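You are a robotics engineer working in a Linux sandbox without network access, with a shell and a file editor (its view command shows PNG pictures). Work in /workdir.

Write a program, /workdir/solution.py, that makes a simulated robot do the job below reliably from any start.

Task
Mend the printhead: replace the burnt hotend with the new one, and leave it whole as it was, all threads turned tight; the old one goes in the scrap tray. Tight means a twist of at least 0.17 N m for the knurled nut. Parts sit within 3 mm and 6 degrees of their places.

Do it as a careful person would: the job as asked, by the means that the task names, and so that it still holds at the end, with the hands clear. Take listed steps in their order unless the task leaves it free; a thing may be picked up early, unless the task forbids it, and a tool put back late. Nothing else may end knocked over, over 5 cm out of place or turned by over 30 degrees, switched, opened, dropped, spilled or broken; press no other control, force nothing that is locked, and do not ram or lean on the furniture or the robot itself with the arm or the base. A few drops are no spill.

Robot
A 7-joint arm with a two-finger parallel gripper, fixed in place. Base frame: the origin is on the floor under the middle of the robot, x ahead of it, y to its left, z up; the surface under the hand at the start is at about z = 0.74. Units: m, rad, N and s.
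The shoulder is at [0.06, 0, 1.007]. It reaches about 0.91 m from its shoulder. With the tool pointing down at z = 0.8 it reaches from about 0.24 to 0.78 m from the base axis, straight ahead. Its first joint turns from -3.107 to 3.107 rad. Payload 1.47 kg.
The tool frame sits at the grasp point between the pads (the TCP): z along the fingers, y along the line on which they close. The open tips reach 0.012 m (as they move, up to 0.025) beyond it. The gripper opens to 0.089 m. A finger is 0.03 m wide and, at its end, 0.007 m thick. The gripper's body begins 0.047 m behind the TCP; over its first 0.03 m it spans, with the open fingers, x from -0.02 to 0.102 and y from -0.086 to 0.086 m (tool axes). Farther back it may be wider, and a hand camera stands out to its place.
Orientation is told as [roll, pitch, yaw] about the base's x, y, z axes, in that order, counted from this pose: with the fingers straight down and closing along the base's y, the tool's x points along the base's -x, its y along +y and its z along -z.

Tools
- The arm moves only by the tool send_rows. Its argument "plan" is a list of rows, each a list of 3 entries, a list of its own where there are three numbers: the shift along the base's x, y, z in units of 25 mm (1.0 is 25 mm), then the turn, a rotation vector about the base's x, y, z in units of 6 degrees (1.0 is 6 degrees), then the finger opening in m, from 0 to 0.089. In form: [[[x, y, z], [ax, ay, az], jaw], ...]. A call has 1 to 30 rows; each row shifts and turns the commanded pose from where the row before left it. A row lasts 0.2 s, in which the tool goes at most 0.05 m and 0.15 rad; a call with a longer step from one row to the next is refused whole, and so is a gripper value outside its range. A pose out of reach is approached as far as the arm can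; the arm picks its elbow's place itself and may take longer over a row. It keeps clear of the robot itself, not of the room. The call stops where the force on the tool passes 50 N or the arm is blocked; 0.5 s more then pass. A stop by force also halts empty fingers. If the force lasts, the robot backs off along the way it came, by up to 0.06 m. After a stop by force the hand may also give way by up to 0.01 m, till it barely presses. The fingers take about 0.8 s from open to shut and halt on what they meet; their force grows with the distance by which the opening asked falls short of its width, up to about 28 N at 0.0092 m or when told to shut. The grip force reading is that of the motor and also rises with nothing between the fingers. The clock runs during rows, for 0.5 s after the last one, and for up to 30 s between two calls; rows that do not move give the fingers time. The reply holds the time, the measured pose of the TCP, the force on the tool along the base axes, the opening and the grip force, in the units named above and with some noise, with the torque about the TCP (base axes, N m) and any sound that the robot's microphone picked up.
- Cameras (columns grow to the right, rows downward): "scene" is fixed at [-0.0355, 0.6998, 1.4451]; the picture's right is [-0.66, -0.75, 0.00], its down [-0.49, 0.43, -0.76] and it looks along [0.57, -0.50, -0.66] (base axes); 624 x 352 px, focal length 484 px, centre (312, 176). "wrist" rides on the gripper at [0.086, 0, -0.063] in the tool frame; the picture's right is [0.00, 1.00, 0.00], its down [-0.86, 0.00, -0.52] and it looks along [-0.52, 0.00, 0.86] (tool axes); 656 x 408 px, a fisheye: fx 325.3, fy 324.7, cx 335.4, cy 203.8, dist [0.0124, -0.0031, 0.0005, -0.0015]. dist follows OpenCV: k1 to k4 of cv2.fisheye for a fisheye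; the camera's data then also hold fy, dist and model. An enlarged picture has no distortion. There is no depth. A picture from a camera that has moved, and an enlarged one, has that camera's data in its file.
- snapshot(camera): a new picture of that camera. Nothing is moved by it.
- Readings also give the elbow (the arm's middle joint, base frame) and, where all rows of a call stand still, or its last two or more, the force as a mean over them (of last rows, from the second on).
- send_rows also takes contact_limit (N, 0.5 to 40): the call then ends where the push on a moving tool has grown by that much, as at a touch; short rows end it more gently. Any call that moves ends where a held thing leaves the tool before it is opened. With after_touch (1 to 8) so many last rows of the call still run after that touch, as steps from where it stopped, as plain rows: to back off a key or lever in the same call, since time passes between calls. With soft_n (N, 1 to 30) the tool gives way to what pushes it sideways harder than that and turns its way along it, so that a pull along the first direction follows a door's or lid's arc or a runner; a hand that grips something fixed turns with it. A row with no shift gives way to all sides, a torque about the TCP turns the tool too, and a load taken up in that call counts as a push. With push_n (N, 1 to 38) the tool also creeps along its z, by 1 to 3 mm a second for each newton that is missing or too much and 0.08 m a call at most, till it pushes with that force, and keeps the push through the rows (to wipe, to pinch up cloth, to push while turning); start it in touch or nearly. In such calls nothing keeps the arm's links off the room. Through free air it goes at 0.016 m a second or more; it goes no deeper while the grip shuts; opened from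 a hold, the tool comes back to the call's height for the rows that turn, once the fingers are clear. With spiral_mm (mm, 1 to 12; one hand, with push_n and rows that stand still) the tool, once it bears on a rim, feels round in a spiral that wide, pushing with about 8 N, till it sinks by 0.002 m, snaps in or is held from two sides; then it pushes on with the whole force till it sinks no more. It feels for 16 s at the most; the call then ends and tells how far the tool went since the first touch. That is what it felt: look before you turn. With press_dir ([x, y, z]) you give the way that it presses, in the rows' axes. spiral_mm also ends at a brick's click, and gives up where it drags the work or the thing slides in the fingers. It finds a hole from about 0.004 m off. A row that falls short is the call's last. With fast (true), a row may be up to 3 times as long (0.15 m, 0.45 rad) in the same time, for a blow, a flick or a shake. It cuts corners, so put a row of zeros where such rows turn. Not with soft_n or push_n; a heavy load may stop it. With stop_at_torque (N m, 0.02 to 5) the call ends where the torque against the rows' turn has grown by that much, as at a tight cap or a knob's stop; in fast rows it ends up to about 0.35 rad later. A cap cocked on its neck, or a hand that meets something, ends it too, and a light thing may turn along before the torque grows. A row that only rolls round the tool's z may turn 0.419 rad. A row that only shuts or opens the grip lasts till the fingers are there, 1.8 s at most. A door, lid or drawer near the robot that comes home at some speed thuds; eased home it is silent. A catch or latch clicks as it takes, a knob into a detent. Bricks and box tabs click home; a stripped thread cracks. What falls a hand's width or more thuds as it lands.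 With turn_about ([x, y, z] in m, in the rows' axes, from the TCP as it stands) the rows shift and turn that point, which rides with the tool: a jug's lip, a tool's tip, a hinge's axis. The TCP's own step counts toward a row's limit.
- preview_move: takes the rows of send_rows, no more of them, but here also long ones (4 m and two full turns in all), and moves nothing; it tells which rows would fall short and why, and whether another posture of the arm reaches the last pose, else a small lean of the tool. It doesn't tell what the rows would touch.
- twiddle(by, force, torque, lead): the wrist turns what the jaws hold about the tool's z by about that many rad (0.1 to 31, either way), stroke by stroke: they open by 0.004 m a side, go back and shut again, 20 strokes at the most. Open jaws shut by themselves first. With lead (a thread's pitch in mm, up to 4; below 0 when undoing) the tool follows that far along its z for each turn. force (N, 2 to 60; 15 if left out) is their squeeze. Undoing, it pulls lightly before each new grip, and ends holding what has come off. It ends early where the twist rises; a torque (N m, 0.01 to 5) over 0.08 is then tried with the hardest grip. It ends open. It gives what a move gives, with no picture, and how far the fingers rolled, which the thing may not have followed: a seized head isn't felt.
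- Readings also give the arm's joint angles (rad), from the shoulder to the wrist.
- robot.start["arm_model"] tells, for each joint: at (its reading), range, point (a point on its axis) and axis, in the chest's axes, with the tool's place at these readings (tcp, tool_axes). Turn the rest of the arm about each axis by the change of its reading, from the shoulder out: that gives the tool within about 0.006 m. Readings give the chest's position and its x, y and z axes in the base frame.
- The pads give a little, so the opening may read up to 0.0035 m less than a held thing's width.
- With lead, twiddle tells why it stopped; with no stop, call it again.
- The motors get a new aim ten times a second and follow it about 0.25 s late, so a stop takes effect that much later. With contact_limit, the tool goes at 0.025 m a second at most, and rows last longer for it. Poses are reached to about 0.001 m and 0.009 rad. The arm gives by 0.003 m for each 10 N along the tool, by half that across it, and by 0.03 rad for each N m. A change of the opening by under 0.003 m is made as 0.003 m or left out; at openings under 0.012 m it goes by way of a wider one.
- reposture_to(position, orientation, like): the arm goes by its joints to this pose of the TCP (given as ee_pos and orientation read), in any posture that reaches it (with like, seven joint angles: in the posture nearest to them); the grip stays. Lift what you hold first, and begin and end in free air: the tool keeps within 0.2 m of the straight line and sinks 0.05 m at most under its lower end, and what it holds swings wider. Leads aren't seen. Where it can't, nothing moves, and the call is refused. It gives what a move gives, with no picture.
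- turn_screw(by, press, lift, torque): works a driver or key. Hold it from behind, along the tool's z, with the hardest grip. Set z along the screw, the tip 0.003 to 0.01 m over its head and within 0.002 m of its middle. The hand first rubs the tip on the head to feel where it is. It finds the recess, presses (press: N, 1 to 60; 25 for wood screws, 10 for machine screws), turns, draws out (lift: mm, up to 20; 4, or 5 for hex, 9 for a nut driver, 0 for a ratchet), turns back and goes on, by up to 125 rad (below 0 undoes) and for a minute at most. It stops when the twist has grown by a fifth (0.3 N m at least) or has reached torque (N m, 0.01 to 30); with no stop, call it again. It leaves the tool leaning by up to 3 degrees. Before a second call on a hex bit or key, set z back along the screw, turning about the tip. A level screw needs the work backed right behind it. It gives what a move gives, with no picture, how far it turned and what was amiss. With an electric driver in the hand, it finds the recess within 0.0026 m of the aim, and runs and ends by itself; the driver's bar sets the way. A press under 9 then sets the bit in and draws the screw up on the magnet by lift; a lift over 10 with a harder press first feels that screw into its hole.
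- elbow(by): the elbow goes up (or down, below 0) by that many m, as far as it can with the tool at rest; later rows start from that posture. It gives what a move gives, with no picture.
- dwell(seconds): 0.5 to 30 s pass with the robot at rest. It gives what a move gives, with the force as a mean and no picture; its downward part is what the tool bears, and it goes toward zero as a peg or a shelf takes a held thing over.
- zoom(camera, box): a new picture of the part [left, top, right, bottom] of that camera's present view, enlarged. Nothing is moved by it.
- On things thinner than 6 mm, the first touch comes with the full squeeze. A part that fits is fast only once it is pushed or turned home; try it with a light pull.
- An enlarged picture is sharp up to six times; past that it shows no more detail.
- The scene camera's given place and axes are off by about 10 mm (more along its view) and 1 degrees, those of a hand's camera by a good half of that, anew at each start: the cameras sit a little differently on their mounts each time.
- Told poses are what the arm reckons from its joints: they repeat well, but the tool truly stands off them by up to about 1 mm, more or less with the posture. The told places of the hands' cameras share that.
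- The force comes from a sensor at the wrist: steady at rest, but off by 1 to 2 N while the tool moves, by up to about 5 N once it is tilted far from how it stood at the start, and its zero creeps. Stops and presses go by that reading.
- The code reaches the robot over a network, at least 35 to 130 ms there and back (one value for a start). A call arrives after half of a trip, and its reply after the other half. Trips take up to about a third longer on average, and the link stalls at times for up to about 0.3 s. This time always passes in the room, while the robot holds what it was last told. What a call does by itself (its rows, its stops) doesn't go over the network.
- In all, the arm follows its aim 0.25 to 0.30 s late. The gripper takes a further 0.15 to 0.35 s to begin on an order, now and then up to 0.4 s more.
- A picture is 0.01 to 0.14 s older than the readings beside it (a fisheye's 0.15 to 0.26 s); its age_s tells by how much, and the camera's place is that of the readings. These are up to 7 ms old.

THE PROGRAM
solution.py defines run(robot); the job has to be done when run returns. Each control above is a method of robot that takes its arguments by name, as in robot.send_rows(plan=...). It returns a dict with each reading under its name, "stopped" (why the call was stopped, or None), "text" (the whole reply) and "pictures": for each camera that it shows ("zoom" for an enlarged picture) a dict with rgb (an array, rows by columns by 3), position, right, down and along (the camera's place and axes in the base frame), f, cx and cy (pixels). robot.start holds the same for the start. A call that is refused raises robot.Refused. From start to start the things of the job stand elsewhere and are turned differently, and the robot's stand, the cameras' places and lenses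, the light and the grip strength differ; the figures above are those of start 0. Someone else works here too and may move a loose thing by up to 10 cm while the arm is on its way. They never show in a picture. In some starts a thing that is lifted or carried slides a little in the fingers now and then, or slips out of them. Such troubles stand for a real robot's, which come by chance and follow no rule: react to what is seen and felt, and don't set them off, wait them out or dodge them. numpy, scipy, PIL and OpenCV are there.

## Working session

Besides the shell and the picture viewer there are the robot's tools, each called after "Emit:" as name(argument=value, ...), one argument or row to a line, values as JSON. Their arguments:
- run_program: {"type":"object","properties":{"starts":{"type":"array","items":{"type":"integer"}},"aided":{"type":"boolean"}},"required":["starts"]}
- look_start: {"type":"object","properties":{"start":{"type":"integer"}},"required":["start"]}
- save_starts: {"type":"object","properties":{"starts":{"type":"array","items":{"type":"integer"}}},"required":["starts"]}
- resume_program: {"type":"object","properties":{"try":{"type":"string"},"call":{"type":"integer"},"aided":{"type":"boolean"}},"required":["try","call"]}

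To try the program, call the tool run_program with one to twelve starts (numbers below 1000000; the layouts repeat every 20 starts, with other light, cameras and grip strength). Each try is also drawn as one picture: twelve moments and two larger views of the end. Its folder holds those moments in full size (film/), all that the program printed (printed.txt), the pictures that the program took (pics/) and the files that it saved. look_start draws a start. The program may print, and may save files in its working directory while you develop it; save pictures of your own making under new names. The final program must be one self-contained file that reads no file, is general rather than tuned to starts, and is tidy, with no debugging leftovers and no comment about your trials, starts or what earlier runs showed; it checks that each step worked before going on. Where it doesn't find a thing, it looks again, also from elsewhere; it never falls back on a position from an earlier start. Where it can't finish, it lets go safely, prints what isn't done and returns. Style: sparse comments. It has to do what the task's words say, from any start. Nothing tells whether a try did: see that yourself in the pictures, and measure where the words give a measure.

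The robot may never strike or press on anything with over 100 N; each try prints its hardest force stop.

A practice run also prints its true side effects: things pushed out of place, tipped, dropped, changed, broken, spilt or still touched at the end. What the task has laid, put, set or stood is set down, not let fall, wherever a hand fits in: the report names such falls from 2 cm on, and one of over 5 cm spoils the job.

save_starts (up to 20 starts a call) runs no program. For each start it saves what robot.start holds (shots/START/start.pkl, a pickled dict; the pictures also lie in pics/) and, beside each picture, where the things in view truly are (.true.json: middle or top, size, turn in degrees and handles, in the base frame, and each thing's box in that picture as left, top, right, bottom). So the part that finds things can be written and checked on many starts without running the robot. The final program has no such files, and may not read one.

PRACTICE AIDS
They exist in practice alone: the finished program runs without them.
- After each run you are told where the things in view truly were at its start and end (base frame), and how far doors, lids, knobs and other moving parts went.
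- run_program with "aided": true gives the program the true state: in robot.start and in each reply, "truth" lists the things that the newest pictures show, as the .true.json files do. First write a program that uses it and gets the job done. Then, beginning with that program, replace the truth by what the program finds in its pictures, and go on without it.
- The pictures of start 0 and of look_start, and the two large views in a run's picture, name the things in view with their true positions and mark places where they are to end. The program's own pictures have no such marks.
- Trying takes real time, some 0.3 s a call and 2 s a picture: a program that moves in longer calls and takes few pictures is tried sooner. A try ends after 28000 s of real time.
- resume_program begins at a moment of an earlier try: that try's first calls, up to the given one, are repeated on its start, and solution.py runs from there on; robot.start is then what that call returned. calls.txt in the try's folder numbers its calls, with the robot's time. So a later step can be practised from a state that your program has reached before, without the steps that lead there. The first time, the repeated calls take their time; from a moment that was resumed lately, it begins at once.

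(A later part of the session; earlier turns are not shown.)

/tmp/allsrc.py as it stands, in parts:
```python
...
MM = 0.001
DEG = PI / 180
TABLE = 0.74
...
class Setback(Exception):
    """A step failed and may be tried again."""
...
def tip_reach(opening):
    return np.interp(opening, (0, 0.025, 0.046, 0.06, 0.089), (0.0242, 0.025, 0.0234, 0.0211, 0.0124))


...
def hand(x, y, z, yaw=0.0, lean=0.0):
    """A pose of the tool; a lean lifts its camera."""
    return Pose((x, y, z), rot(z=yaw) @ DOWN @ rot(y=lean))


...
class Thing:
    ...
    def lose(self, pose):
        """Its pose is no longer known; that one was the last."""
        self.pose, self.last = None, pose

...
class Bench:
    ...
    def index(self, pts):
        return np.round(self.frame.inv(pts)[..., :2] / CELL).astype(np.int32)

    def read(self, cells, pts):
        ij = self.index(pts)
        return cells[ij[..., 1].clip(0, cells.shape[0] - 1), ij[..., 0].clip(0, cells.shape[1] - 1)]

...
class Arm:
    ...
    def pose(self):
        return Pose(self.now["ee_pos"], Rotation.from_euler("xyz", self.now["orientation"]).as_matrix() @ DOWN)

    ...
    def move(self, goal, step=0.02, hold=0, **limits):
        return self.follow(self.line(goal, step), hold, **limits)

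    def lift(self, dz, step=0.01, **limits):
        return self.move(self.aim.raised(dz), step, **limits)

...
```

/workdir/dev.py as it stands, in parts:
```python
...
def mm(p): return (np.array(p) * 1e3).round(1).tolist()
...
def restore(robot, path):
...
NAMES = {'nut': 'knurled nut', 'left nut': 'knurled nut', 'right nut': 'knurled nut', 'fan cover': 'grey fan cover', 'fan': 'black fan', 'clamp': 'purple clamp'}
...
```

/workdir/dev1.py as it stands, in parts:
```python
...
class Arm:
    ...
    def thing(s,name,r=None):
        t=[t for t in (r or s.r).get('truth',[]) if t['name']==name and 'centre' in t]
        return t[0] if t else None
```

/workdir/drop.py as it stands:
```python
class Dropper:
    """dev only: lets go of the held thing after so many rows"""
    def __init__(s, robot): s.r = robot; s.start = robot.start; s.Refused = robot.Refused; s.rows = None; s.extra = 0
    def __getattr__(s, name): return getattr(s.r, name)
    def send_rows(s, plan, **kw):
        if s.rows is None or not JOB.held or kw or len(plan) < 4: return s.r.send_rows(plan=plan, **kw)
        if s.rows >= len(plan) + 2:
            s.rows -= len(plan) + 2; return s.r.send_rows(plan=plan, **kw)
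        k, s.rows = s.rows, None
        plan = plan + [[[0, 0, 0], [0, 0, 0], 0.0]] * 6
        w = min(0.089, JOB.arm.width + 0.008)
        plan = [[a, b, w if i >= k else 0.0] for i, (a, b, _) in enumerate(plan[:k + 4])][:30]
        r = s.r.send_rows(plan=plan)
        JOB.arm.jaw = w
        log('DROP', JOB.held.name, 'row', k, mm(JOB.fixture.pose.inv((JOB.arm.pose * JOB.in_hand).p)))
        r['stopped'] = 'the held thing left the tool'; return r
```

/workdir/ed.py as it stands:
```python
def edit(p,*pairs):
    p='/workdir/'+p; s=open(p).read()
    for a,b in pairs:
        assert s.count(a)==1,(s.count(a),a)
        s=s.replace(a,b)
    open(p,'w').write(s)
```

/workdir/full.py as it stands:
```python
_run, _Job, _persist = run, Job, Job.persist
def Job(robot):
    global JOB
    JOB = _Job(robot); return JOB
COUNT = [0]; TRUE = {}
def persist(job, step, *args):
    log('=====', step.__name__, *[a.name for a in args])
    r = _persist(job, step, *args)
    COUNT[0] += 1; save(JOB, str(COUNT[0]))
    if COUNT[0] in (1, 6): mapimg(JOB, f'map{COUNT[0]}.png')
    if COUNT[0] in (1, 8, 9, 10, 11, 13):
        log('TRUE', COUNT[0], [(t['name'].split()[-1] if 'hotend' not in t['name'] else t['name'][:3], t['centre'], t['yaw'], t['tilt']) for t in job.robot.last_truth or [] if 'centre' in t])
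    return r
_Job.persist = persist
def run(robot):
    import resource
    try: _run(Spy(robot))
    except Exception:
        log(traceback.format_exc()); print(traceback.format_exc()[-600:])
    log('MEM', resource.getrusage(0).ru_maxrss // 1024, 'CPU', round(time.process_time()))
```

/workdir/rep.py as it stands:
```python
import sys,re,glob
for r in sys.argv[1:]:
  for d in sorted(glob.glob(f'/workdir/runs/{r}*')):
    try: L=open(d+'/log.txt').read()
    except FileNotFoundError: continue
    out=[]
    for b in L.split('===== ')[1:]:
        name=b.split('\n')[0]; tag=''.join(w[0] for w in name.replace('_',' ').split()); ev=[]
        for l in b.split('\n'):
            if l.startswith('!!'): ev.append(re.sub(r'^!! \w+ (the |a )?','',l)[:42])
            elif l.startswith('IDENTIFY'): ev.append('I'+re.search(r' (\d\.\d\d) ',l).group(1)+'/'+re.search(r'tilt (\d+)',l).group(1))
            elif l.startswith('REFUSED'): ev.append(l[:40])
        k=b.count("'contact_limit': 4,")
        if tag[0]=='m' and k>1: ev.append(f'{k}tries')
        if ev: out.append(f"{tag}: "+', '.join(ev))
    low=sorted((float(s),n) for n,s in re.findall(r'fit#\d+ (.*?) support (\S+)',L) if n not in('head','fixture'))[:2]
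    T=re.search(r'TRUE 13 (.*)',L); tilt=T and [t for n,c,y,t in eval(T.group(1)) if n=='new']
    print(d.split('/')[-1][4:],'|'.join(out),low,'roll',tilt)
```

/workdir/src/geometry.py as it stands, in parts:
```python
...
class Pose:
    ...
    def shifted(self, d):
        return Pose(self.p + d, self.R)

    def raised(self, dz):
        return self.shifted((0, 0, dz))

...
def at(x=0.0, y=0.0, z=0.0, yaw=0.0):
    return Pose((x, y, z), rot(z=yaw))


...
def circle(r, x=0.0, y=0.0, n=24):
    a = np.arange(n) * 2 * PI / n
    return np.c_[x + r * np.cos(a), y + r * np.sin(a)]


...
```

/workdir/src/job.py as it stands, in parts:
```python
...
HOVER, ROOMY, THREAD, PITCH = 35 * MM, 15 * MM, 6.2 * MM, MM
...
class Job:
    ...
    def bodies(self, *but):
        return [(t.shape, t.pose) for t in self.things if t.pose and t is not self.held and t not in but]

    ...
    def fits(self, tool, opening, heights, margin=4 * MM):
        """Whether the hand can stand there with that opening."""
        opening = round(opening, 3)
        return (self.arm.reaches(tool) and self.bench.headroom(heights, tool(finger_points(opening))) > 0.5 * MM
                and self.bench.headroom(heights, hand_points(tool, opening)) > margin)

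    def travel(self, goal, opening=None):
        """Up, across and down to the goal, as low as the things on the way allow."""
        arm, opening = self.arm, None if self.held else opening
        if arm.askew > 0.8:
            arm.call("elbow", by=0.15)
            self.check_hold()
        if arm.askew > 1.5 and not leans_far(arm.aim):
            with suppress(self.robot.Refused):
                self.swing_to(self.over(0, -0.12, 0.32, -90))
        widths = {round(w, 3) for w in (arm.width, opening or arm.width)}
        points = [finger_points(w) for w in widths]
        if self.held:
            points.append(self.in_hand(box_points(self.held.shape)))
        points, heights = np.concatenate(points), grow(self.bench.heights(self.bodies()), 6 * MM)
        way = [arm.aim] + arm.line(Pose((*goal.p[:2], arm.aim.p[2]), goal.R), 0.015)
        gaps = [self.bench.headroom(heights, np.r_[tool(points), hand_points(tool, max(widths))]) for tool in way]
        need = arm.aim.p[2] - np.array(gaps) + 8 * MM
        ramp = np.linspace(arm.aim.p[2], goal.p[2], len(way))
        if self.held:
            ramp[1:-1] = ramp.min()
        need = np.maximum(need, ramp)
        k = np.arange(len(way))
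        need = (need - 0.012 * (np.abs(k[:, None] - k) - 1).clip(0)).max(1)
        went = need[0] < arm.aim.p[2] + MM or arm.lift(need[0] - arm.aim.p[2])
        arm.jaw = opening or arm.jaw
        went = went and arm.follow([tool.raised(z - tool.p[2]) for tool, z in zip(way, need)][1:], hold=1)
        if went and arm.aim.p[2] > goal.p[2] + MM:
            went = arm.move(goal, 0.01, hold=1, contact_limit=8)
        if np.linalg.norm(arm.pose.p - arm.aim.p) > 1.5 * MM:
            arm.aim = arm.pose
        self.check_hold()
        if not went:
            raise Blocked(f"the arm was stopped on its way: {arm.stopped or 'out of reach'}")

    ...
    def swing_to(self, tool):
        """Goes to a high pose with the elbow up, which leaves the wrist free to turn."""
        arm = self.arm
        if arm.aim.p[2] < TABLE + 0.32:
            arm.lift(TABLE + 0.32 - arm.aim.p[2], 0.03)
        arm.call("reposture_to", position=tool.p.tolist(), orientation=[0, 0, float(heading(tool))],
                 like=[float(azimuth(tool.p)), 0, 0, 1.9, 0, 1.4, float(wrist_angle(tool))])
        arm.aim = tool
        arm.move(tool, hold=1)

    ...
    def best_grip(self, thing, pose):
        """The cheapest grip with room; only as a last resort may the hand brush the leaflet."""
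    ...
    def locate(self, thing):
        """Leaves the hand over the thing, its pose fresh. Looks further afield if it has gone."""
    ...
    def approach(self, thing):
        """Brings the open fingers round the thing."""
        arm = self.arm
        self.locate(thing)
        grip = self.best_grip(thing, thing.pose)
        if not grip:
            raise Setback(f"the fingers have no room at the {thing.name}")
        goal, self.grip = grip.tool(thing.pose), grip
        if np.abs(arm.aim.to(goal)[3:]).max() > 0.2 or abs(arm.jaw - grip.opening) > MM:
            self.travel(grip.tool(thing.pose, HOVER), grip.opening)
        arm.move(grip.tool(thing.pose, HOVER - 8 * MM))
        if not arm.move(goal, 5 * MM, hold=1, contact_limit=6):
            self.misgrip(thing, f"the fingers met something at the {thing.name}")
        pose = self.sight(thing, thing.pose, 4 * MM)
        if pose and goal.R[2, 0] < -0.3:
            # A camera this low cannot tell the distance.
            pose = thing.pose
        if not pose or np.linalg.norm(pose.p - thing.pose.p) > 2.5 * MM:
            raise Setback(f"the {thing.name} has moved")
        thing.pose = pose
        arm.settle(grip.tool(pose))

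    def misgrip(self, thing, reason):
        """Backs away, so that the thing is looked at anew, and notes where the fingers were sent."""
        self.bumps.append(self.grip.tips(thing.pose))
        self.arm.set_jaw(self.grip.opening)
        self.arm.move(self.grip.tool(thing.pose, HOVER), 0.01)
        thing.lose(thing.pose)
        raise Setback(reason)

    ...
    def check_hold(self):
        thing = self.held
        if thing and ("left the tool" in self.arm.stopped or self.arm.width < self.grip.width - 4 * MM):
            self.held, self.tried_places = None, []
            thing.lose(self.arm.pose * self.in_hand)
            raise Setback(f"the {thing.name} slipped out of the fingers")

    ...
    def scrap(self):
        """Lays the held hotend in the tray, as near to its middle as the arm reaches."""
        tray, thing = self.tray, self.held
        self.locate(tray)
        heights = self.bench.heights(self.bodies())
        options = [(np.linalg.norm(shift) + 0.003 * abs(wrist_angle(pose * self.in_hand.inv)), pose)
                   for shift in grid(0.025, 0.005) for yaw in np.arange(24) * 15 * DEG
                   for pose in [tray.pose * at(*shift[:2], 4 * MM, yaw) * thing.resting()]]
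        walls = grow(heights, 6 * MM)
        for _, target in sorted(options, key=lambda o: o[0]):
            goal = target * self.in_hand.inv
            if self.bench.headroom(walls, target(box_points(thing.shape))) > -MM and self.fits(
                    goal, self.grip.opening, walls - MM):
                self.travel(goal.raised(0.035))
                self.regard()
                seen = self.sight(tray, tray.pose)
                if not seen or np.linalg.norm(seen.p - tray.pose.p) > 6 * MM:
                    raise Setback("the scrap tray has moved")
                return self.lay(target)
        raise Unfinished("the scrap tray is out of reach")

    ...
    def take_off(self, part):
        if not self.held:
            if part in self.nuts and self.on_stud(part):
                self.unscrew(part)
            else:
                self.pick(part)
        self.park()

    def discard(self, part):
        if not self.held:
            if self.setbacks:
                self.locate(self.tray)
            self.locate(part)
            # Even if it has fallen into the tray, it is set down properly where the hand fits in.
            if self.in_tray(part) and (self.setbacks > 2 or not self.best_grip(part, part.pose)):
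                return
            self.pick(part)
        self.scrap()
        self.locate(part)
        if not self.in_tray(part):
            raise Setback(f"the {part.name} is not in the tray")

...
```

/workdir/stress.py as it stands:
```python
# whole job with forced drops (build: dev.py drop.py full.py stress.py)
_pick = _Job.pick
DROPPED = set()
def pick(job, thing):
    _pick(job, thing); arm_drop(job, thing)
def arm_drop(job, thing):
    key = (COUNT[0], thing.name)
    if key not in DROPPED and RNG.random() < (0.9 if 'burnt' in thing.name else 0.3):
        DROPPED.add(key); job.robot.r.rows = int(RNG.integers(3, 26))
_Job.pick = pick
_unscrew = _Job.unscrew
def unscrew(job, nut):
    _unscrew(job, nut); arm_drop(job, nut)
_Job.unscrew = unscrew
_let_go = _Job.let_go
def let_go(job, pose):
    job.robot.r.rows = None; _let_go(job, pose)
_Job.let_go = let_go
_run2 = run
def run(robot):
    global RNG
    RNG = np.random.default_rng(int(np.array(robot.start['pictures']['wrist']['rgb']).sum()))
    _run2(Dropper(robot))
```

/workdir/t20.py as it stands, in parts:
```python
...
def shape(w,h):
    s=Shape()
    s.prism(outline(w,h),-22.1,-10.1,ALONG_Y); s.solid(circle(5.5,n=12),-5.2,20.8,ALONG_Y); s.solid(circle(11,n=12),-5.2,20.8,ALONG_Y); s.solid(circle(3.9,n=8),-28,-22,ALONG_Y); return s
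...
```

```bash
cd /workdir; grep saved runs/048_start120/log.txt | tail -2; python3 - <<'E'
from ed import edit
edit('src/job.py',
("""        if not grip:
            raise Setback(f"the fingers have no room at the {thing.name}")
""","""        if not grip:
            self.draw_out(thing)
            raise Setback(f"the fingers had no room at the {thing.name}")
"""),
("""    def misgrip(self""","""    def draw_out(self, thing):
        \"\"\"Draws a hemmed-in thing into the open, with the shut fingertips on its top.\"\"\"
        arm, heights = self.arm, self.bench.heights(self.bodies(thing))
        body, (x, y, _) = thing.pose(thing.shape.outside), thing.pose(thing.shape.middle)
        top = np.array((x, y, body[:, 2].max()))

        def sunk(shift):
            return np.sum(self.bench.read(heights, body + shift) > body[:, 2] + 3 * MM)

        shifts = [(*xy, 0) for r in (0.025, 0.05) for xy in circle(r, n=12)]
        for shift in sorted(np.array(shifts), key=lambda s: sum(sunk(s * k) for k in (0.3, 0.6, 1, 1.4)))[:8]:
            if not self.best_grip(thing, thing.pose.shifted(shift)):
                continue
            for ahead, lean, yaw in product((0, 6 * MM), (0, 15, -15), np.arange(12) * 30):
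                start = hand(*top + ahead * shift / np.linalg.norm(shift), yaw * DEG, lean * DEG) * at(z=-tip_reach(0))
                if self.fits(start.raised(MM), 0, heights) and self.fits(start.shifted(shift).raised(MM), 0, heights):
                    self.travel(start.raised(0.015), 0.0)
                    thing.lose(thing.pose.shifted(shift))
                    arm.lift(TABLE - top[2] - 0.012, 2 * MM, contact_limit=2)
                    arm.move(arm.aim.shifted(shift), 3 * MM, push_n=3)
                    arm.aim = arm.pose
                    arm.lift(HOVER)
                    return

    def misgrip(self"""),
("""        arm, opening = self.arm, None if self.held else opening
""","""        arm = self.arm
        opening = arm.jaw if self.held or opening is None else opening
"""),
("""        widths = {round(w, 3) for w in (arm.width, opening or arm.width)}
""","""        widths = {round(w, 3) for w in (arm.width, arm.width if self.held else opening)}
"""),
("""        arm.jaw = opening or arm.jaw
""","""        arm.jaw = opening
"""))
E
grep -n "def outside" -A6 src/geometry.py; cat > e12.py <<'E'
def run(robot):
    job=restore(robot,'/workdir/runs/048_start120/state_7.pkl')
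    def tr(t): return [(x['centre'],x['yaw'],x['tilt']) for x in job.robot.last_truth if x['name']==NAMES.get(t.name,t.name) and 'centre' in x]
    for t in (job.new,job.nuts[0],job.fan,job.cover,job.clamp):
        try:
            job.locate(t); a=t.pose; job.draw_out(t); b=t.last; job.locate(t)
            print(t.name,'asked',mm(b.p-a.p),'got',mm(t.pose.p-a.p),'turn',round((t.pose.yaw-a.yaw)/DEG),'grip',job.best_grip(t,t.pose).use)
        except Exception: print(traceback.format_exc()[-400:])
E
python3 build.py dev.py e12.py
```

```text
== saved 6 call 345
== saved 7 call 406
107:    def outside(self):
108-        """A thin sample of the edge points."""
109-        return self.points[::max(1, len(self.points) // 120)]
110-
111-    @cached_property
112-    def middle(self):
113-        return (self.corners.min(0) + self.corners.max(0)) / 2
```

Emit:
resume_program(
  try="048_start120",
  call=406,
  aided=true,
)

```text
start 120: the program ran to its end; ended at 903 s after 99 calls; force stops 0; side effects: none; picture: runs/049_start120/film.png
truly, at the start (base frame, m): new hotend middle [0.482, 0.379, 0.751], turned 98.0 degrees; purple clamp middle [0.465, 0.27, 0.774], turned -90.0 degrees; grey fan cover middle [0.465, 0.27, 0.798], turned -90.0 degrees; knurled nut middle [0.465, 0.303, 0.813], turned -90.0 degrees; knurled nut middle [0.465, 0.237, 0.813], turned -90.0 degrees; burnt hotend middle [0.458, 0.27, 0.769], turned -90.0 degrees; scrap tray top [0.453, 0.48, 0.744], turned -84.0 degrees
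truly, at the end (base frame, m): new hotend middle [0.513, 0.403, 0.751], turned -105.0 degrees; purple clamp middle [0.484, 0.026, 0.756], turned -91.0 degrees; black fan middle [0.452, 0.115, 0.747], turned -90.0 degrees; grey fan cover middle [0.377, 0.371, 0.748], turned -90.0 degrees; knurled nut middle [0.404, 0.17, 0.747], turned -134.0 degrees; knurled nut middle [0.539, 0.17, 0.747], turned -128.0 degrees; burnt hotend middle [0.45, 0.481, 0.755], turned -69.0 degrees; scrap tray top [0.453, 0.482, 0.744], turned -83.0 degrees; leaflet middle [0.691, 0.235, 0.873], turned -88.0 degrees
new hotend asked [25.0, 0.0, 0.0] got [25.0, -1.7, 0.4] turn 0 grip seat
right nut asked [25.0, 0.0, 0.0] got [21.0, 0.4, 0.0] turn 0 grip seat
fan asked [25.0, 0.0, 0.0] got [23.4, -0.5, -0.8] turn 0 grip seat
fan cover asked [25.0, 0.0, 0.0] got [21.3, 0.7, 0.0] turn 0 grip seat
clamp asked [25.0, 0.0, 0.0] got [22.9, 0.0, 0.0] turn -1 grip seat
```

```bash
cd /workdir; python3 - <<'E'
from ed import edit
s=open('src/job.py').read()
a=s.index("    def draw_out(self"); b=s.index("    def misgrip(self")
new='''    def draw_out(self, thing):
        """Draws a hemmed-in thing into the open, with the shut fingertips on its top."""
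        arm, bench, pose = self.arm, self.bench, thing.pose
        heights, body = bench.heights(self.bodies(thing)), pose(thing.shape.outside)
        top = np.array((*pose(thing.shape.middle)[:2], body[:, 2].max() + MM))

        def hindrance(shift):
            way = np.concatenate([body + shift * k for k in (0.3, 0.6, 1, 1.4)])
            return np.sum((bench.read(heights, way) > way[:, 2] + 3 * MM) | (bench.read(bench.off_mat, way) > 0))

        shifts = sorted((np.array((*xy, 0)) for r in (0.025, 0.05) for xy in circle(r, n=12)), key=hindrance)
        for shift in (s for s in shifts[:12] if self.best_grip(thing, pose.shifted(s))):
            for ahead, lean, yaw in product((0, 6 * MM), (0, 15 * DEG, -15 * DEG), np.arange(12) * 30 * DEG):
                start = hand(*top + ahead * shift / np.linalg.norm(shift), yaw, lean) * at(z=-tip_reach(0))
                if self.fits(start, 0, heights) and self.fits(start.shifted(shift), 0, heights):
                    self.travel(start.raised(0.015), 0.0)
                    thing.lose(pose.shifted(shift))
                    arm.lift(TABLE - top[2] - 0.012, 2 * MM, contact_limit=2)
                    arm.move(arm.aim.shifted(shift), 3 * MM, push_n=3)
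                    arm.aim = arm.pose
                    arm.lift(HOVER)
                    return

'''
open('src/job.py','w').write(s[:a]+new+s[b:])
edit('src/job.py',
("""        tray, thing = self.tray, self.held
        self.locate(tray)
        heights = self.bench.heights(self.bodies())
""","""        tray, thing, heights = self.tray, self.held, self.bench.heights(self.bodies())
"""),
("""        if not self.held:
            if self.setbacks:
                self.locate(self.tray)
            self.locate(part)
""","""        self.locate(self.tray)
        if not self.held:
            self.locate(part)
"""))
E
awk 'length>120' src/*.py; sed -n '/    def travel/,/^    # Finding/p' src/job.py | head -16; python3 build.py dev.py drop.py full.py stress.py
```

```text
    def travel(self, goal, opening=None):
        """Up, across and down to the goal, as low as the things on the way allow."""
        arm = self.arm
        opening = arm.jaw if self.held or opening is None else opening
        if arm.askew > 0.8:
            arm.call("elbow", by=0.15)
            self.check_hold()
        if arm.askew > 1.5 and not leans_far(arm.aim):
            with suppress(self.robot.Refused):
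                self.swing_to(self.over(0, -0.12, 0.32, -90))
        widths = {round(w, 3) for w in (arm.width, arm.width if self.held else opening)}
        points = [finger_points(w) for w in widths]
        if self.held:
            points.append(self.in_hand(box_points(self.held.shape)))
        points, heights = np.concatenate(points), grow(self.bench.heights(self.bodies()), 6 * MM)
        way = [arm.aim] + arm.line(Pose((*goal.p[:2], arm.aim.p[2]), goal.R), 0.015)
```

```bash
cd /workdir; python3 - <<'E'
from ed import edit
edit('src/job.py',
("""        tray, thing, heights = self.tray, self.held, self.bench.heights(self.bodies())
""","""        tray, thing = self.tray, self.held
        if not tray.pose:
            self.locate(tray)
        heights = self.bench.heights(self.bodies())
"""))
E
python3 build.py dev.py drop.py full.py stress.py
```

```text
(no output)
```

Emit:
run_program(
  starts=[122,123,124,125,126,127,128,129],
  aided=true,
)

```text
start 122: the program ran to its end; ended at 2683 s after 1450 calls; force stops 0; side effects: none; picture: runs/050_start122/film.png
truly, at the start (base frame, m): new hotend middle [0.365, 0.189, 0.751], turned -139.0 degrees; purple clamp middle [0.465, 0.22, 0.774], turned -90.0 degrees; black fan middle [0.465, 0.22, 0.793], turned -90.0 degrees; grey fan cover middle [0.465, 0.22, 0.798], turned -90.0 degrees; knurled nut middle [0.465, 0.253, 0.813], turned -90.0 degrees; knurled nut middle [0.465, 0.187, 0.813], turned -90.0 degrees; burnt hotend middle [0.458, 0.22, 0.769], turned -90.0 degrees; scrap tray top [0.412, 0.419, 0.744], turned -115.0 degrees; scrap tray middle [0.412, 0.419, 0.753], turned -115.0 degrees; orange filament spool middle [0.395, 0.75, 0.816], turned -85.0 degrees
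truly, at the end (base frame, m): new hotend middle [0.458, 0.219, 0.769], turned 91.0 degrees; purple clamp middle [0.465, 0.219, 0.774], turned -90.0 degrees; black fan middle [0.464, 0.219, 0.793], turned -90.0 degrees; grey fan cover middle [0.465, 0.22, 0.798], turned 90.0 degrees; knurled nut middle [0.465, 0.253, 0.813], turned -150.0 degrees; knurled nut middle [0.465, 0.187, 0.813], turned -139.0 degrees; burnt hotend middle [0.434, 0.402, 0.755], turned -1.0 degrees; scrap tray top [0.412, 0.419, 0.744], turned -115.0 degrees; leaflet middle [0.69, 0.23, 0.873], turned -87.0 degrees; scrap tray middle [0.412, 0.419, 0.753], turned -115.0 degrees
The hotend is replaced and both nuts are tight.

start 123: the program ran to its end; ended at 607 s after 371 calls; force stops 0; side effects: none; picture: runs/050_start123/film.png
truly, at the start (base frame, m): new hotend middle [0.13, 0.449, 0.751], turned -119.0 degrees; purple clamp middle [0.173, 0.555, 0.774], turned -45.0 degrees; black fan middle [0.173, 0.555, 0.793], turned -45.0 degrees; grey fan cover middle [0.173, 0.555, 0.798], turned -45.0 degrees; knurled nut middle [0.15, 0.578, 0.813], turned -45.0 degrees; knurled nut middle [0.196, 0.532, 0.813], turned -45.0 degrees; burnt hotend middle [0.168, 0.55, 0.769], turned -45.0 degrees; scrap tray top [-0.003, 0.741, 0.744], turned -31.0 degrees; leaflet middle [0.368, 0.624, 0.873], turned -51.0 degrees
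truly, at the end (base frame, m): new hotend middle [0.13, 0.449, 0.751], turned -119.0 degrees; purple clamp middle [0.35, 0.374, 0.756], turned -45.0 degrees; black fan middle [0.267, 0.42, 0.747], turned -46.0 degrees; grey fan cover middle [-0.002, 0.601, 0.748], turned -45.0 degrees; knurled nut middle [0.213, 0.443, 0.747], turned -89.0 degrees; knurled nut middle [0.105, 0.629, 0.747], turned -82.0 degrees; burnt hotend middle [0.039, 0.493, 0.751], turned -45.0 degrees; scrap tray top [-0.003, 0.741, 0.744], turned -31.0 degrees; scrap tray middle [-0.003, 0.741, 0.753], turned -31.0 degrees; leaflet middle [0.368, 0.624, 0.873], turned -51.0 degrees
Stopped: the scrap tray is out of reach. Not done: put the burnt hotend in the scrap tray; fit the new hotend; fit the clamp; fit the fan; fit the fan cover; screw the right nut on tight; screw the left nut on tight.

start 124: the program ran to its end; ended at 807 s after 447 calls; force stops 0; side effects: ph nut0 on the floor; picture: runs/050_start124/film.png
truly, at the start (base frame, m): new hotend middle [0.235, 0.447, 0.751], turned 104.0 degrees; purple clamp middle [0.35, 0.52, 0.774], turned -45.0 degrees; black fan middle [0.35, 0.52, 0.793], turned -45.0 degrees; grey fan cover middle [0.35, 0.52, 0.798], turned -45.0 degrees; knurled nut middle [0.327, 0.543, 0.813], turned -45.0 degrees; knurled nut middle [0.373, 0.496, 0.813], turned -45.0 degrees; burnt hotend middle [0.345, 0.514, 0.769], turned -45.0 degrees; scrap tray top [0.209, 0.686, 0.744], turned -61.0 degrees
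truly, at the end (base frame, m): new hotend middle [0.231, 0.443, 0.751], turned 108.0 degrees; purple clamp middle [0.35, 0.521, 0.774], turned -45.0 degrees; grey fan cover middle [0.35, 0.52, 0.798], turned -45.0 degrees; knurled nut middle [0.441, 0.485, 0.747], turned -93.0 degrees; burnt hotend middle [0.345, 0.514, 0.769], turned -45.0 degrees; scrap tray top [0.313, 0.401, 0.748], turned 162.0 degrees; scrap tray middle [0.313, 0.4, 0.757], turned 162.0 degrees; leaflet middle [0.462, 0.701, 0.873], turned -45.0 degrees
Stopped: the left nut was not found. Not done: take off the left nut; take off the fan cover; take off the fan; take off the clamp; put the burnt hotend in the scrap tray; fit the new hotend; fit the clamp; fit the fan; fit the fan cover; screw the right nut on tight; screw the left nut on tight.

start 125: the program ran to its end; ended at 1203 s after 761 calls; force stops 0; side effects: none; picture: runs/050_start125/film.png
truly, at the start (base frame, m): new hotend middle [0.044, 0.571, 0.751], turned -159.0 degrees; purple clamp middle [0.244, 0.484, 0.774], turned -45.0 degrees; black fan middle [0.244, 0.484, 0.793], turned -45.0 degrees; grey fan cover middle [0.244, 0.484, 0.798], turned -45.0 degrees; knurled nut middle [0.221, 0.508, 0.813], turned -45.0 degrees; knurled nut middle [0.267, 0.461, 0.813], turned -45.0 degrees; burnt hotend middle [0.239, 0.479, 0.769], turned -45.0 degrees; scrap tray top [0.099, 0.691, 0.744], turned -41.0 degrees; leaflet middle [0.402, 0.639, 0.873], turned -46.0 degrees; scrap tray middle [0.099, 0.691, 0.753], turned -41.0 degrees
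truly, at the end (base frame, m): new hotend middle [0.238, 0.479, 0.769], turned -45.0 degrees; purple clamp middle [0.244, 0.485, 0.774], turned -46.0 degrees; black fan middle [0.243, 0.485, 0.793], turned -45.0 degrees; grey fan cover middle [0.244, 0.484, 0.798], turned -46.0 degrees; knurled nut middle [0.221, 0.508, 0.813], turned -100.0 degrees; knurled nut middle [0.267, 0.461, 0.813], turned -94.0 degrees; burnt hotend middle [0.1, 0.693, 0.755], turned -11.0 degrees; scrap tray top [0.099, 0.691, 0.744], turned -41.0 degrees; leaflet middle [0.402, 0.639, 0.873], turned -46.0 degrees; scrap tray middle [0.099, 0.691, 0.753], turned -41.0 degrees
The hotend is replaced and both nuts are tight.

start 126: the program ran to its end; ended at 652 s after 407 calls; force stops 0; side effects: none; picture: runs/050_start126/film.png
truly, at the start (base frame, m): new hotend middle [0.258, -0.226, 0.751], turned 62.0 degrees; purple clamp middle [0.414, -0.244, 0.774], turned -135.0 degrees; black fan middle [0.414, -0.244, 0.793], turned -135.0 degrees; grey fan cover middle [0.414, -0.244, 0.798], turned -135.0 degrees; knurled nut middle [0.437, -0.221, 0.813], turned -135.0 degrees; knurled nut middle [0.39, -0.267, 0.813], turned -135.0 degrees; burnt hotend middle [0.408, -0.239, 0.769], turned -135.0 degrees; scrap tray top [0.548, -0.045, 0.744], turned -135.0 degrees; leaflet middle [0.489, -0.45, 0.873], turned -142.0 degrees
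truly, at the end (base frame, m): new hotend middle [0.258, -0.226, 0.751], turned 62.0 degrees; purple clamp middle [0.326, -0.151, 0.756], turned -133.0 degrees; black fan middle [0.351, -0.337, 0.747], turned 45.0 degrees; grey fan cover middle [0.256, -0.352, 0.748], turned -135.0 degrees; knurled nut middle [0.413, -0.102, 0.747], turned -166.0 degrees; knurled nut middle [0.492, -0.18, 0.747], turned -156.0 degrees; burnt hotend middle [0.56, -0.181, 0.751], turned 44.0 degrees; scrap tray top [0.548, -0.045, 0.744], turned -135.0 degrees; scrap tray middle [0.548, -0.045, 0.753], turned -135.0 degrees; leaflet middle [0.489, -0.45, 0.873], turned -142.0 degrees; orange filament spool middle [0.739, 0.18, 0.816], turned -130.0 degrees
Stopped: the scrap tray is out of reach. Not done: put the burnt hotend in the scrap tray; fit the new hotend; fit the clamp; fit the fan; fit the fan cover; screw the right nut on tight; screw the left nut on tight.

start 127: the program ran to its end; ended at 610 s after 387 calls; force stops 0; side effects: none; picture: runs/050_start127/film.png
truly, at the start (base frame, m): new hotend middle [0.536, 0.034, 0.751], turned 45.0 degrees; purple clamp middle [0.465, 0.17, 0.774], turned -90.0 degrees; black fan middle [0.465, 0.17, 0.793], turned -90.0 degrees; grey fan cover middle [0.465, 0.17, 0.798], turned -90.0 degrees; knurled nut middle [0.465, 0.203, 0.813], turned -90.0 degrees; knurled nut middle [0.465, 0.137, 0.813], turned -90.0 degrees; burnt hotend middle [0.458, 0.17, 0.769], turned -90.0 degrees; scrap tray top [0.386, 0.324, 0.744], turned -113.0 degrees; leaflet middle [0.684, 0.202, 0.873], turned -92.0 degrees; scrap tray middle [0.386, 0.324, 0.753], turned -113.0 degrees
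truly, at the end (base frame, m): new hotend middle [0.536, 0.034, 0.751], turned 45.0 degrees; purple clamp middle [0.517, 0.382, 0.756], turned -90.0 degrees; black fan middle [0.352, 0.168, 0.747], turned -79.0 degrees; grey fan cover middle [0.43, -0.01, 0.748], turned -90.0 degrees; knurled nut middle [0.413, 0.07, 0.747], turned -125.0 degrees; knurled nut middle [0.485, 0.27, 0.747], turned -117.0 degrees; burnt hotend middle [0.517, 0.307, 0.751], turned 90.0 degrees; scrap tray top [0.384, 0.331, 0.744], turned -114.0 degrees; leaflet middle [0.684, 0.202, 0.873], turned -92.0 degrees; scrap tray middle [0.384, 0.331, 0.753], turned -114.0 degrees; orange filament spool middle [0.395, 0.7, 0.816], turned -85.0 degrees
Stopped: the scrap tray is out of reach. Not done: put the burnt hotend in the scrap tray; fit the new hotend; fit the clamp; fit the fan; fit the fan cover; screw the right nut on tight; screw the left nut on tight.

start 128: the program ran to its end; ended at 693 s after 407 calls; force stops 0; side effects: none; picture: runs/050_start128/film.png
truly, at the start (base frame, m): new hotend middle [0.464, 0.051, 0.751], turned 70.0 degrees; purple clamp middle [0.465, 0.27, 0.774], turned -90.0 degrees; black fan middle [0.465, 0.27, 0.793], turned -90.0 degrees; grey fan cover middle [0.465, 0.27, 0.798], turned -90.0 degrees; knurled nut middle [0.465, 0.303, 0.813], turned -90.0 degrees; knurled nut middle [0.465, 0.237, 0.813], turned -90.0 degrees; burnt hotend middle [0.457, 0.27, 0.769], turned -90.0 degrees; scrap tray top [0.457, 0.416, 0.744], turned -55.0 degrees
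truly, at the end (base frame, m): new hotend middle [0.464, 0.051, 0.751], turned 70.0 degrees; purple clamp middle [0.338, 0.229, 0.756], turned -86.0 degrees; black fan middle [0.404, 0.108, 0.747], turned -90.0 degrees; grey fan cover middle [0.348, 0.37, 0.748], turned -91.0 degrees; knurled nut middle [0.405, 0.162, 0.747], turned -142.0 degrees; knurled nut middle [0.515, 0.17, 0.747], turned -128.0 degrees; burnt hotend middle [0.47, 0.541, 0.751], turned -90.0 degrees; scrap tray top [0.457, 0.416, 0.744], turned -55.0 degrees; scrap tray middle [0.457, 0.416, 0.753], turned -55.0 degrees; orange filament spool middle [0.395, 0.8, 0.816], turned -85.0 degrees; leaflet middle [0.682, 0.301, 0.873], turned -92.0 degrees; blue rail middle [0.325, 0.892, 0.758], turned -92.0 degrees
Stopped: the scrap tray is out of reach. Not done: put the burnt hotend in the scrap tray; fit the new hotend; fit the clamp; fit the fan; fit the fan cover; screw the right nut on tight; screw the left nut on tight.

start 129: the program ran to its end; ended at 1258 s after 830 calls; force stops 0; side effects: none; picture: runs/050_start129/film.png
truly, at the start (base frame, m): new hotend middle [0.396, -0.003, 0.751], turned -103.0 degrees; purple clamp middle [0.465, 0.12, 0.774], turned -90.0 degrees; black fan middle [0.465, 0.12, 0.793], turned -90.0 degrees; grey fan cover middle [0.465, 0.12, 0.798], turned -90.0 degrees; knurled nut middle [0.465, 0.153, 0.813], turned -90.0 degrees; knurled nut middle [0.465, 0.087, 0.813], turned -90.0 degrees; burnt hotend middle [0.458, 0.12, 0.769], turned -90.0 degrees; scrap tray top [0.45, 0.291, 0.744], turned -109.0 degrees; scrap tray middle [0.45, 0.291, 0.753], turned -109.0 degrees; leaflet middle [0.687, 0.13, 0.873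], turned -93.0 degrees
truly, at the end (base frame, m): new hotend middle [0.458, 0.12, 0.769], turned -90.0 degrees; purple clamp middle [0.466, 0.12, 0.774], turned -90.0 degrees; black fan middle [0.466, 0.121, 0.793], turned 0.0 degrees; grey fan cover middle [0.466, 0.12, 0.798], turned -90.0 degrees; knurled nut middle [0.465, 0.153, 0.813], turned -143.0 degrees; knurled nut middle [0.465, 0.087, 0.813], turned -150.0 degrees; burnt hotend middle [0.446, 0.294, 0.755], turned -34.0 degrees; scrap tray top [0.45, 0.291, 0.744], turned -109.0 degrees; scrap tray middle [0.45, 0.291, 0.753], turned -109.0 degrees; leaflet middle [0.691, 0.131, 0.873], turned -92.0 degrees
The hotend is replaced and both nuts are tight.
```

```bash
cd /workdir; python3 rep.py 050 | sed 's/ slipped out of the fingers/ SLIP/g; s/I0.00\/0, /0 /g' | cut -c1-400; for s in 123 126; do awk '/===== discard/,0' runs/050_start$s/log.txt | grep -E "fit#|!!|DROP|IDENT" | cut -c1-150 | head -12; echo; done
```

```text
start122 dbh: burnt hotend SLIP, I0.89/39|mnh: new hotend SLIP, 0 I0.94/1|mc: 3tries|mf: fan SLIP, I0.53/150, I0.93/12|mfc: fan cover SLIP, I0.96/180, fingers had no room at the fan cover, I0.92/180, I0.97/179, I0.97/179, I0.94/180, I0.93/179, I0.98/179, fan cover could not be taken the right way, I0.95/180, I0.98/172, I0.95/180, I0.80/179, I0.99/171, I0.95/179, fan cover could not be taken the ri
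start123 tofc: fan cover SLIP, I0.97/0|dbh: burnt hotend SLIP, I0.89/13, scrap tray is out of reach [(0.82, 'burnt hotend (held)'), (0.83, 'burnt hotend')] roll None
start124 torn: right nut SLIP, I0.89/3|toln: left nut SLIP, I0.84/180, fingers met something at the left nut, I0.74/180, fingers met something at the left nut, I0.67/180, I0.85/179, fingers met something at the left nut, I0.82/178, fingers met something at the left nut, I0.80/180, fingers met something at the left nut, I0.81/180, left nut SLIP, I0.48/110, I0.41/90, I0.47/86, I0.49/90, I0.44/90, I0
start125 tofc: fan cover SLIP, I0.93/0|dbh: burnt hotend SLIP, I0.90/0|mc: 3tries|soln: left nut SLIP, I0.91/0 [(0.83, 'right nut'), (0.83, 'scrap tray')] roll [3]
start126 dbh: burnt hotend SLIP, I0.86/20, fingers had no room at the burnt hotend, I0.89/13, fingers had no room at the burnt hotend, I0.73/10, scrap tray is out of reach [(0.82, 'fan'), (0.84, 'left nut')] roll None
start127 tof: fan SLIP, I0.93/0|dbh: burnt hotend SLIP, I0.89/51, scrap tray is out of reach [(0.87, 'right nut (held)'), (0.88, 'right nut')] roll None
start128 toc: clamp SLIP, I0.97/0|dbh: burnt hotend SLIP, 0 0 0 0 I0.72/0, scrap tray is out of reach [(0.3, 'new hotend'), (0.31, 'new hotend')] roll None
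start129 tof: fan SLIP, I0.95/0|toc: clamp SLIP, I0.95/0|mc: 3tries|mfc: 2tries|sorn: right nut SLIP, I0.91/180, fingers met something at the right nut, I0.86/180 [(0.75, 'right nut (held)'), (0.76, 'right nut')] roll [2]
    fit#324 scrap tray support 0.91 [-3.3, 740.3, 740.7] yaw 148.4 tilt 0.5 fx [-255.6, 6.0, 0.7] yaw -166.5 tilt 0.5
    fit#327 burnt hotend support 0.90 [167.9, 549.7, 769.1] yaw -45.0 tilt 0.0 fx [0.1, -7.4, 29.1] yaw 0.1 tilt 0.0
    fit#329 burnt hotend support 0.89 [167.9, 549.7, 769.0] yaw -44.9 tilt 0.2 fx [0.2, -7.5, 29.0] yaw 0.1 tilt 0.2
    fit#332 burnt hotend support 0.92 [167.5, 549.7, 769.1] yaw -44.9 tilt 0.0 fx [-0.1, -7.7, 29.1] yaw 0.2 tilt 0.0
DROP burnt hotend row 4 [-0.2, -7.8, 35.5]
!! Setback the burnt hotend slipped out of the fingers
    fit#342 scrap tray support 0.88 [-2.5, 740.4, 740.3] yaw 148.3 tilt 0.6 fx [-255.2, 6.7, 0.3] yaw -166.7 tilt 0.6
IDENTIFY burnt hotend 0.89 fx [13.6, -23.5, 28.7] yaw 107.4 tilt 13.8 truth ([13.5, -23.4, 29.0], 76) err 0.3 14s
    fit#353 burnt hotend support 0.91 [165.8, 528.5, 768.7] yaw 61.9 tilt 13.7 fx [13.7, -23.9, 28.7] yaw 107.0 tilt 13.7
    fit#355 burnt hotend support 0.90 [165.8, 528.6, 769.0] yaw 61.9 tilt 13.7 fx [13.6, -23.8, 29.0] yaw 107.0 tilt 13.7
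    fit#358 burnt hotend support 0.83 [166.2, 528.7, 768.7] yaw 62.0 tilt 13.8 fx [13.8, -23.4, 28.7] yaw 107.1 tilt 13.8
!! Unfinished the scrap tray is out of reach

    fit#312 scrap tray support 0.86 [547.2, -45.1, 739.9] yaw 44.9 tilt 0.4 fx [-235.6, -44.9, -0.1] yaw 179.6 tilt 0.4
    fit#315 burnt hotend support 0.94 [407.9, -238.6, 769.4] yaw -134.7 tilt 0.1 fx [-0.2, -7.7, 29.4] yaw 0.0 tilt 0.1
    fit#318 burnt hotend support 0.93 [407.9, -238.6, 769.3] yaw -134.7 tilt 0.0 fx [-0.1, -7.7, 29.3] yaw -0.0 tilt 0.0
    fit#321 burnt hotend support 0.93 [407.8, -238.1, 769.1] yaw -134.7 tilt 0.1 fx [-0.4, -8.1, 29.1] yaw 0.0 tilt 0.1
DROP burnt hotend row 8 [-0.6, -8.6, 34.5]
!! Setback the burnt hotend slipped out of the fingers
    fit#329 scrap tray support 0.85 [547.3, -45.1, 740.1] yaw 44.8 tilt 0.4 fx [-235.7, -44.9, 0.1] yaw 179.5 tilt 0.4
IDENTIFY burnt hotend 0.86 fx [-8.3, -67.2, 14.6] yaw 140.0 tilt 20.9 truth ([-8.7, -66.7, 15.0], 167) err 0.6 21s
    fit#340 burnt hotend support 0.90 [372.0, -190.8, 754.8] yaw 5.3 tilt 20.9 fx [-8.8, -66.9, 14.8] yaw 140.0 tilt 20.9
    fit#342 burnt hotend support 0.91 [371.9, -190.8, 754.8] yaw 5.2 tilt 20.9 fx [-8.8, -67.0, 14.8] yaw 139.9 tilt 20.9
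!! Setback the fingers had no room at the burnt hotend
    fit#351 scrap tray support 0.86 [547.8, -45.1, 740.4] yaw 44.9 tilt 0.3 fx [-236.1, -44.5, 0.4] yaw 179.6 tilt 0.3
```

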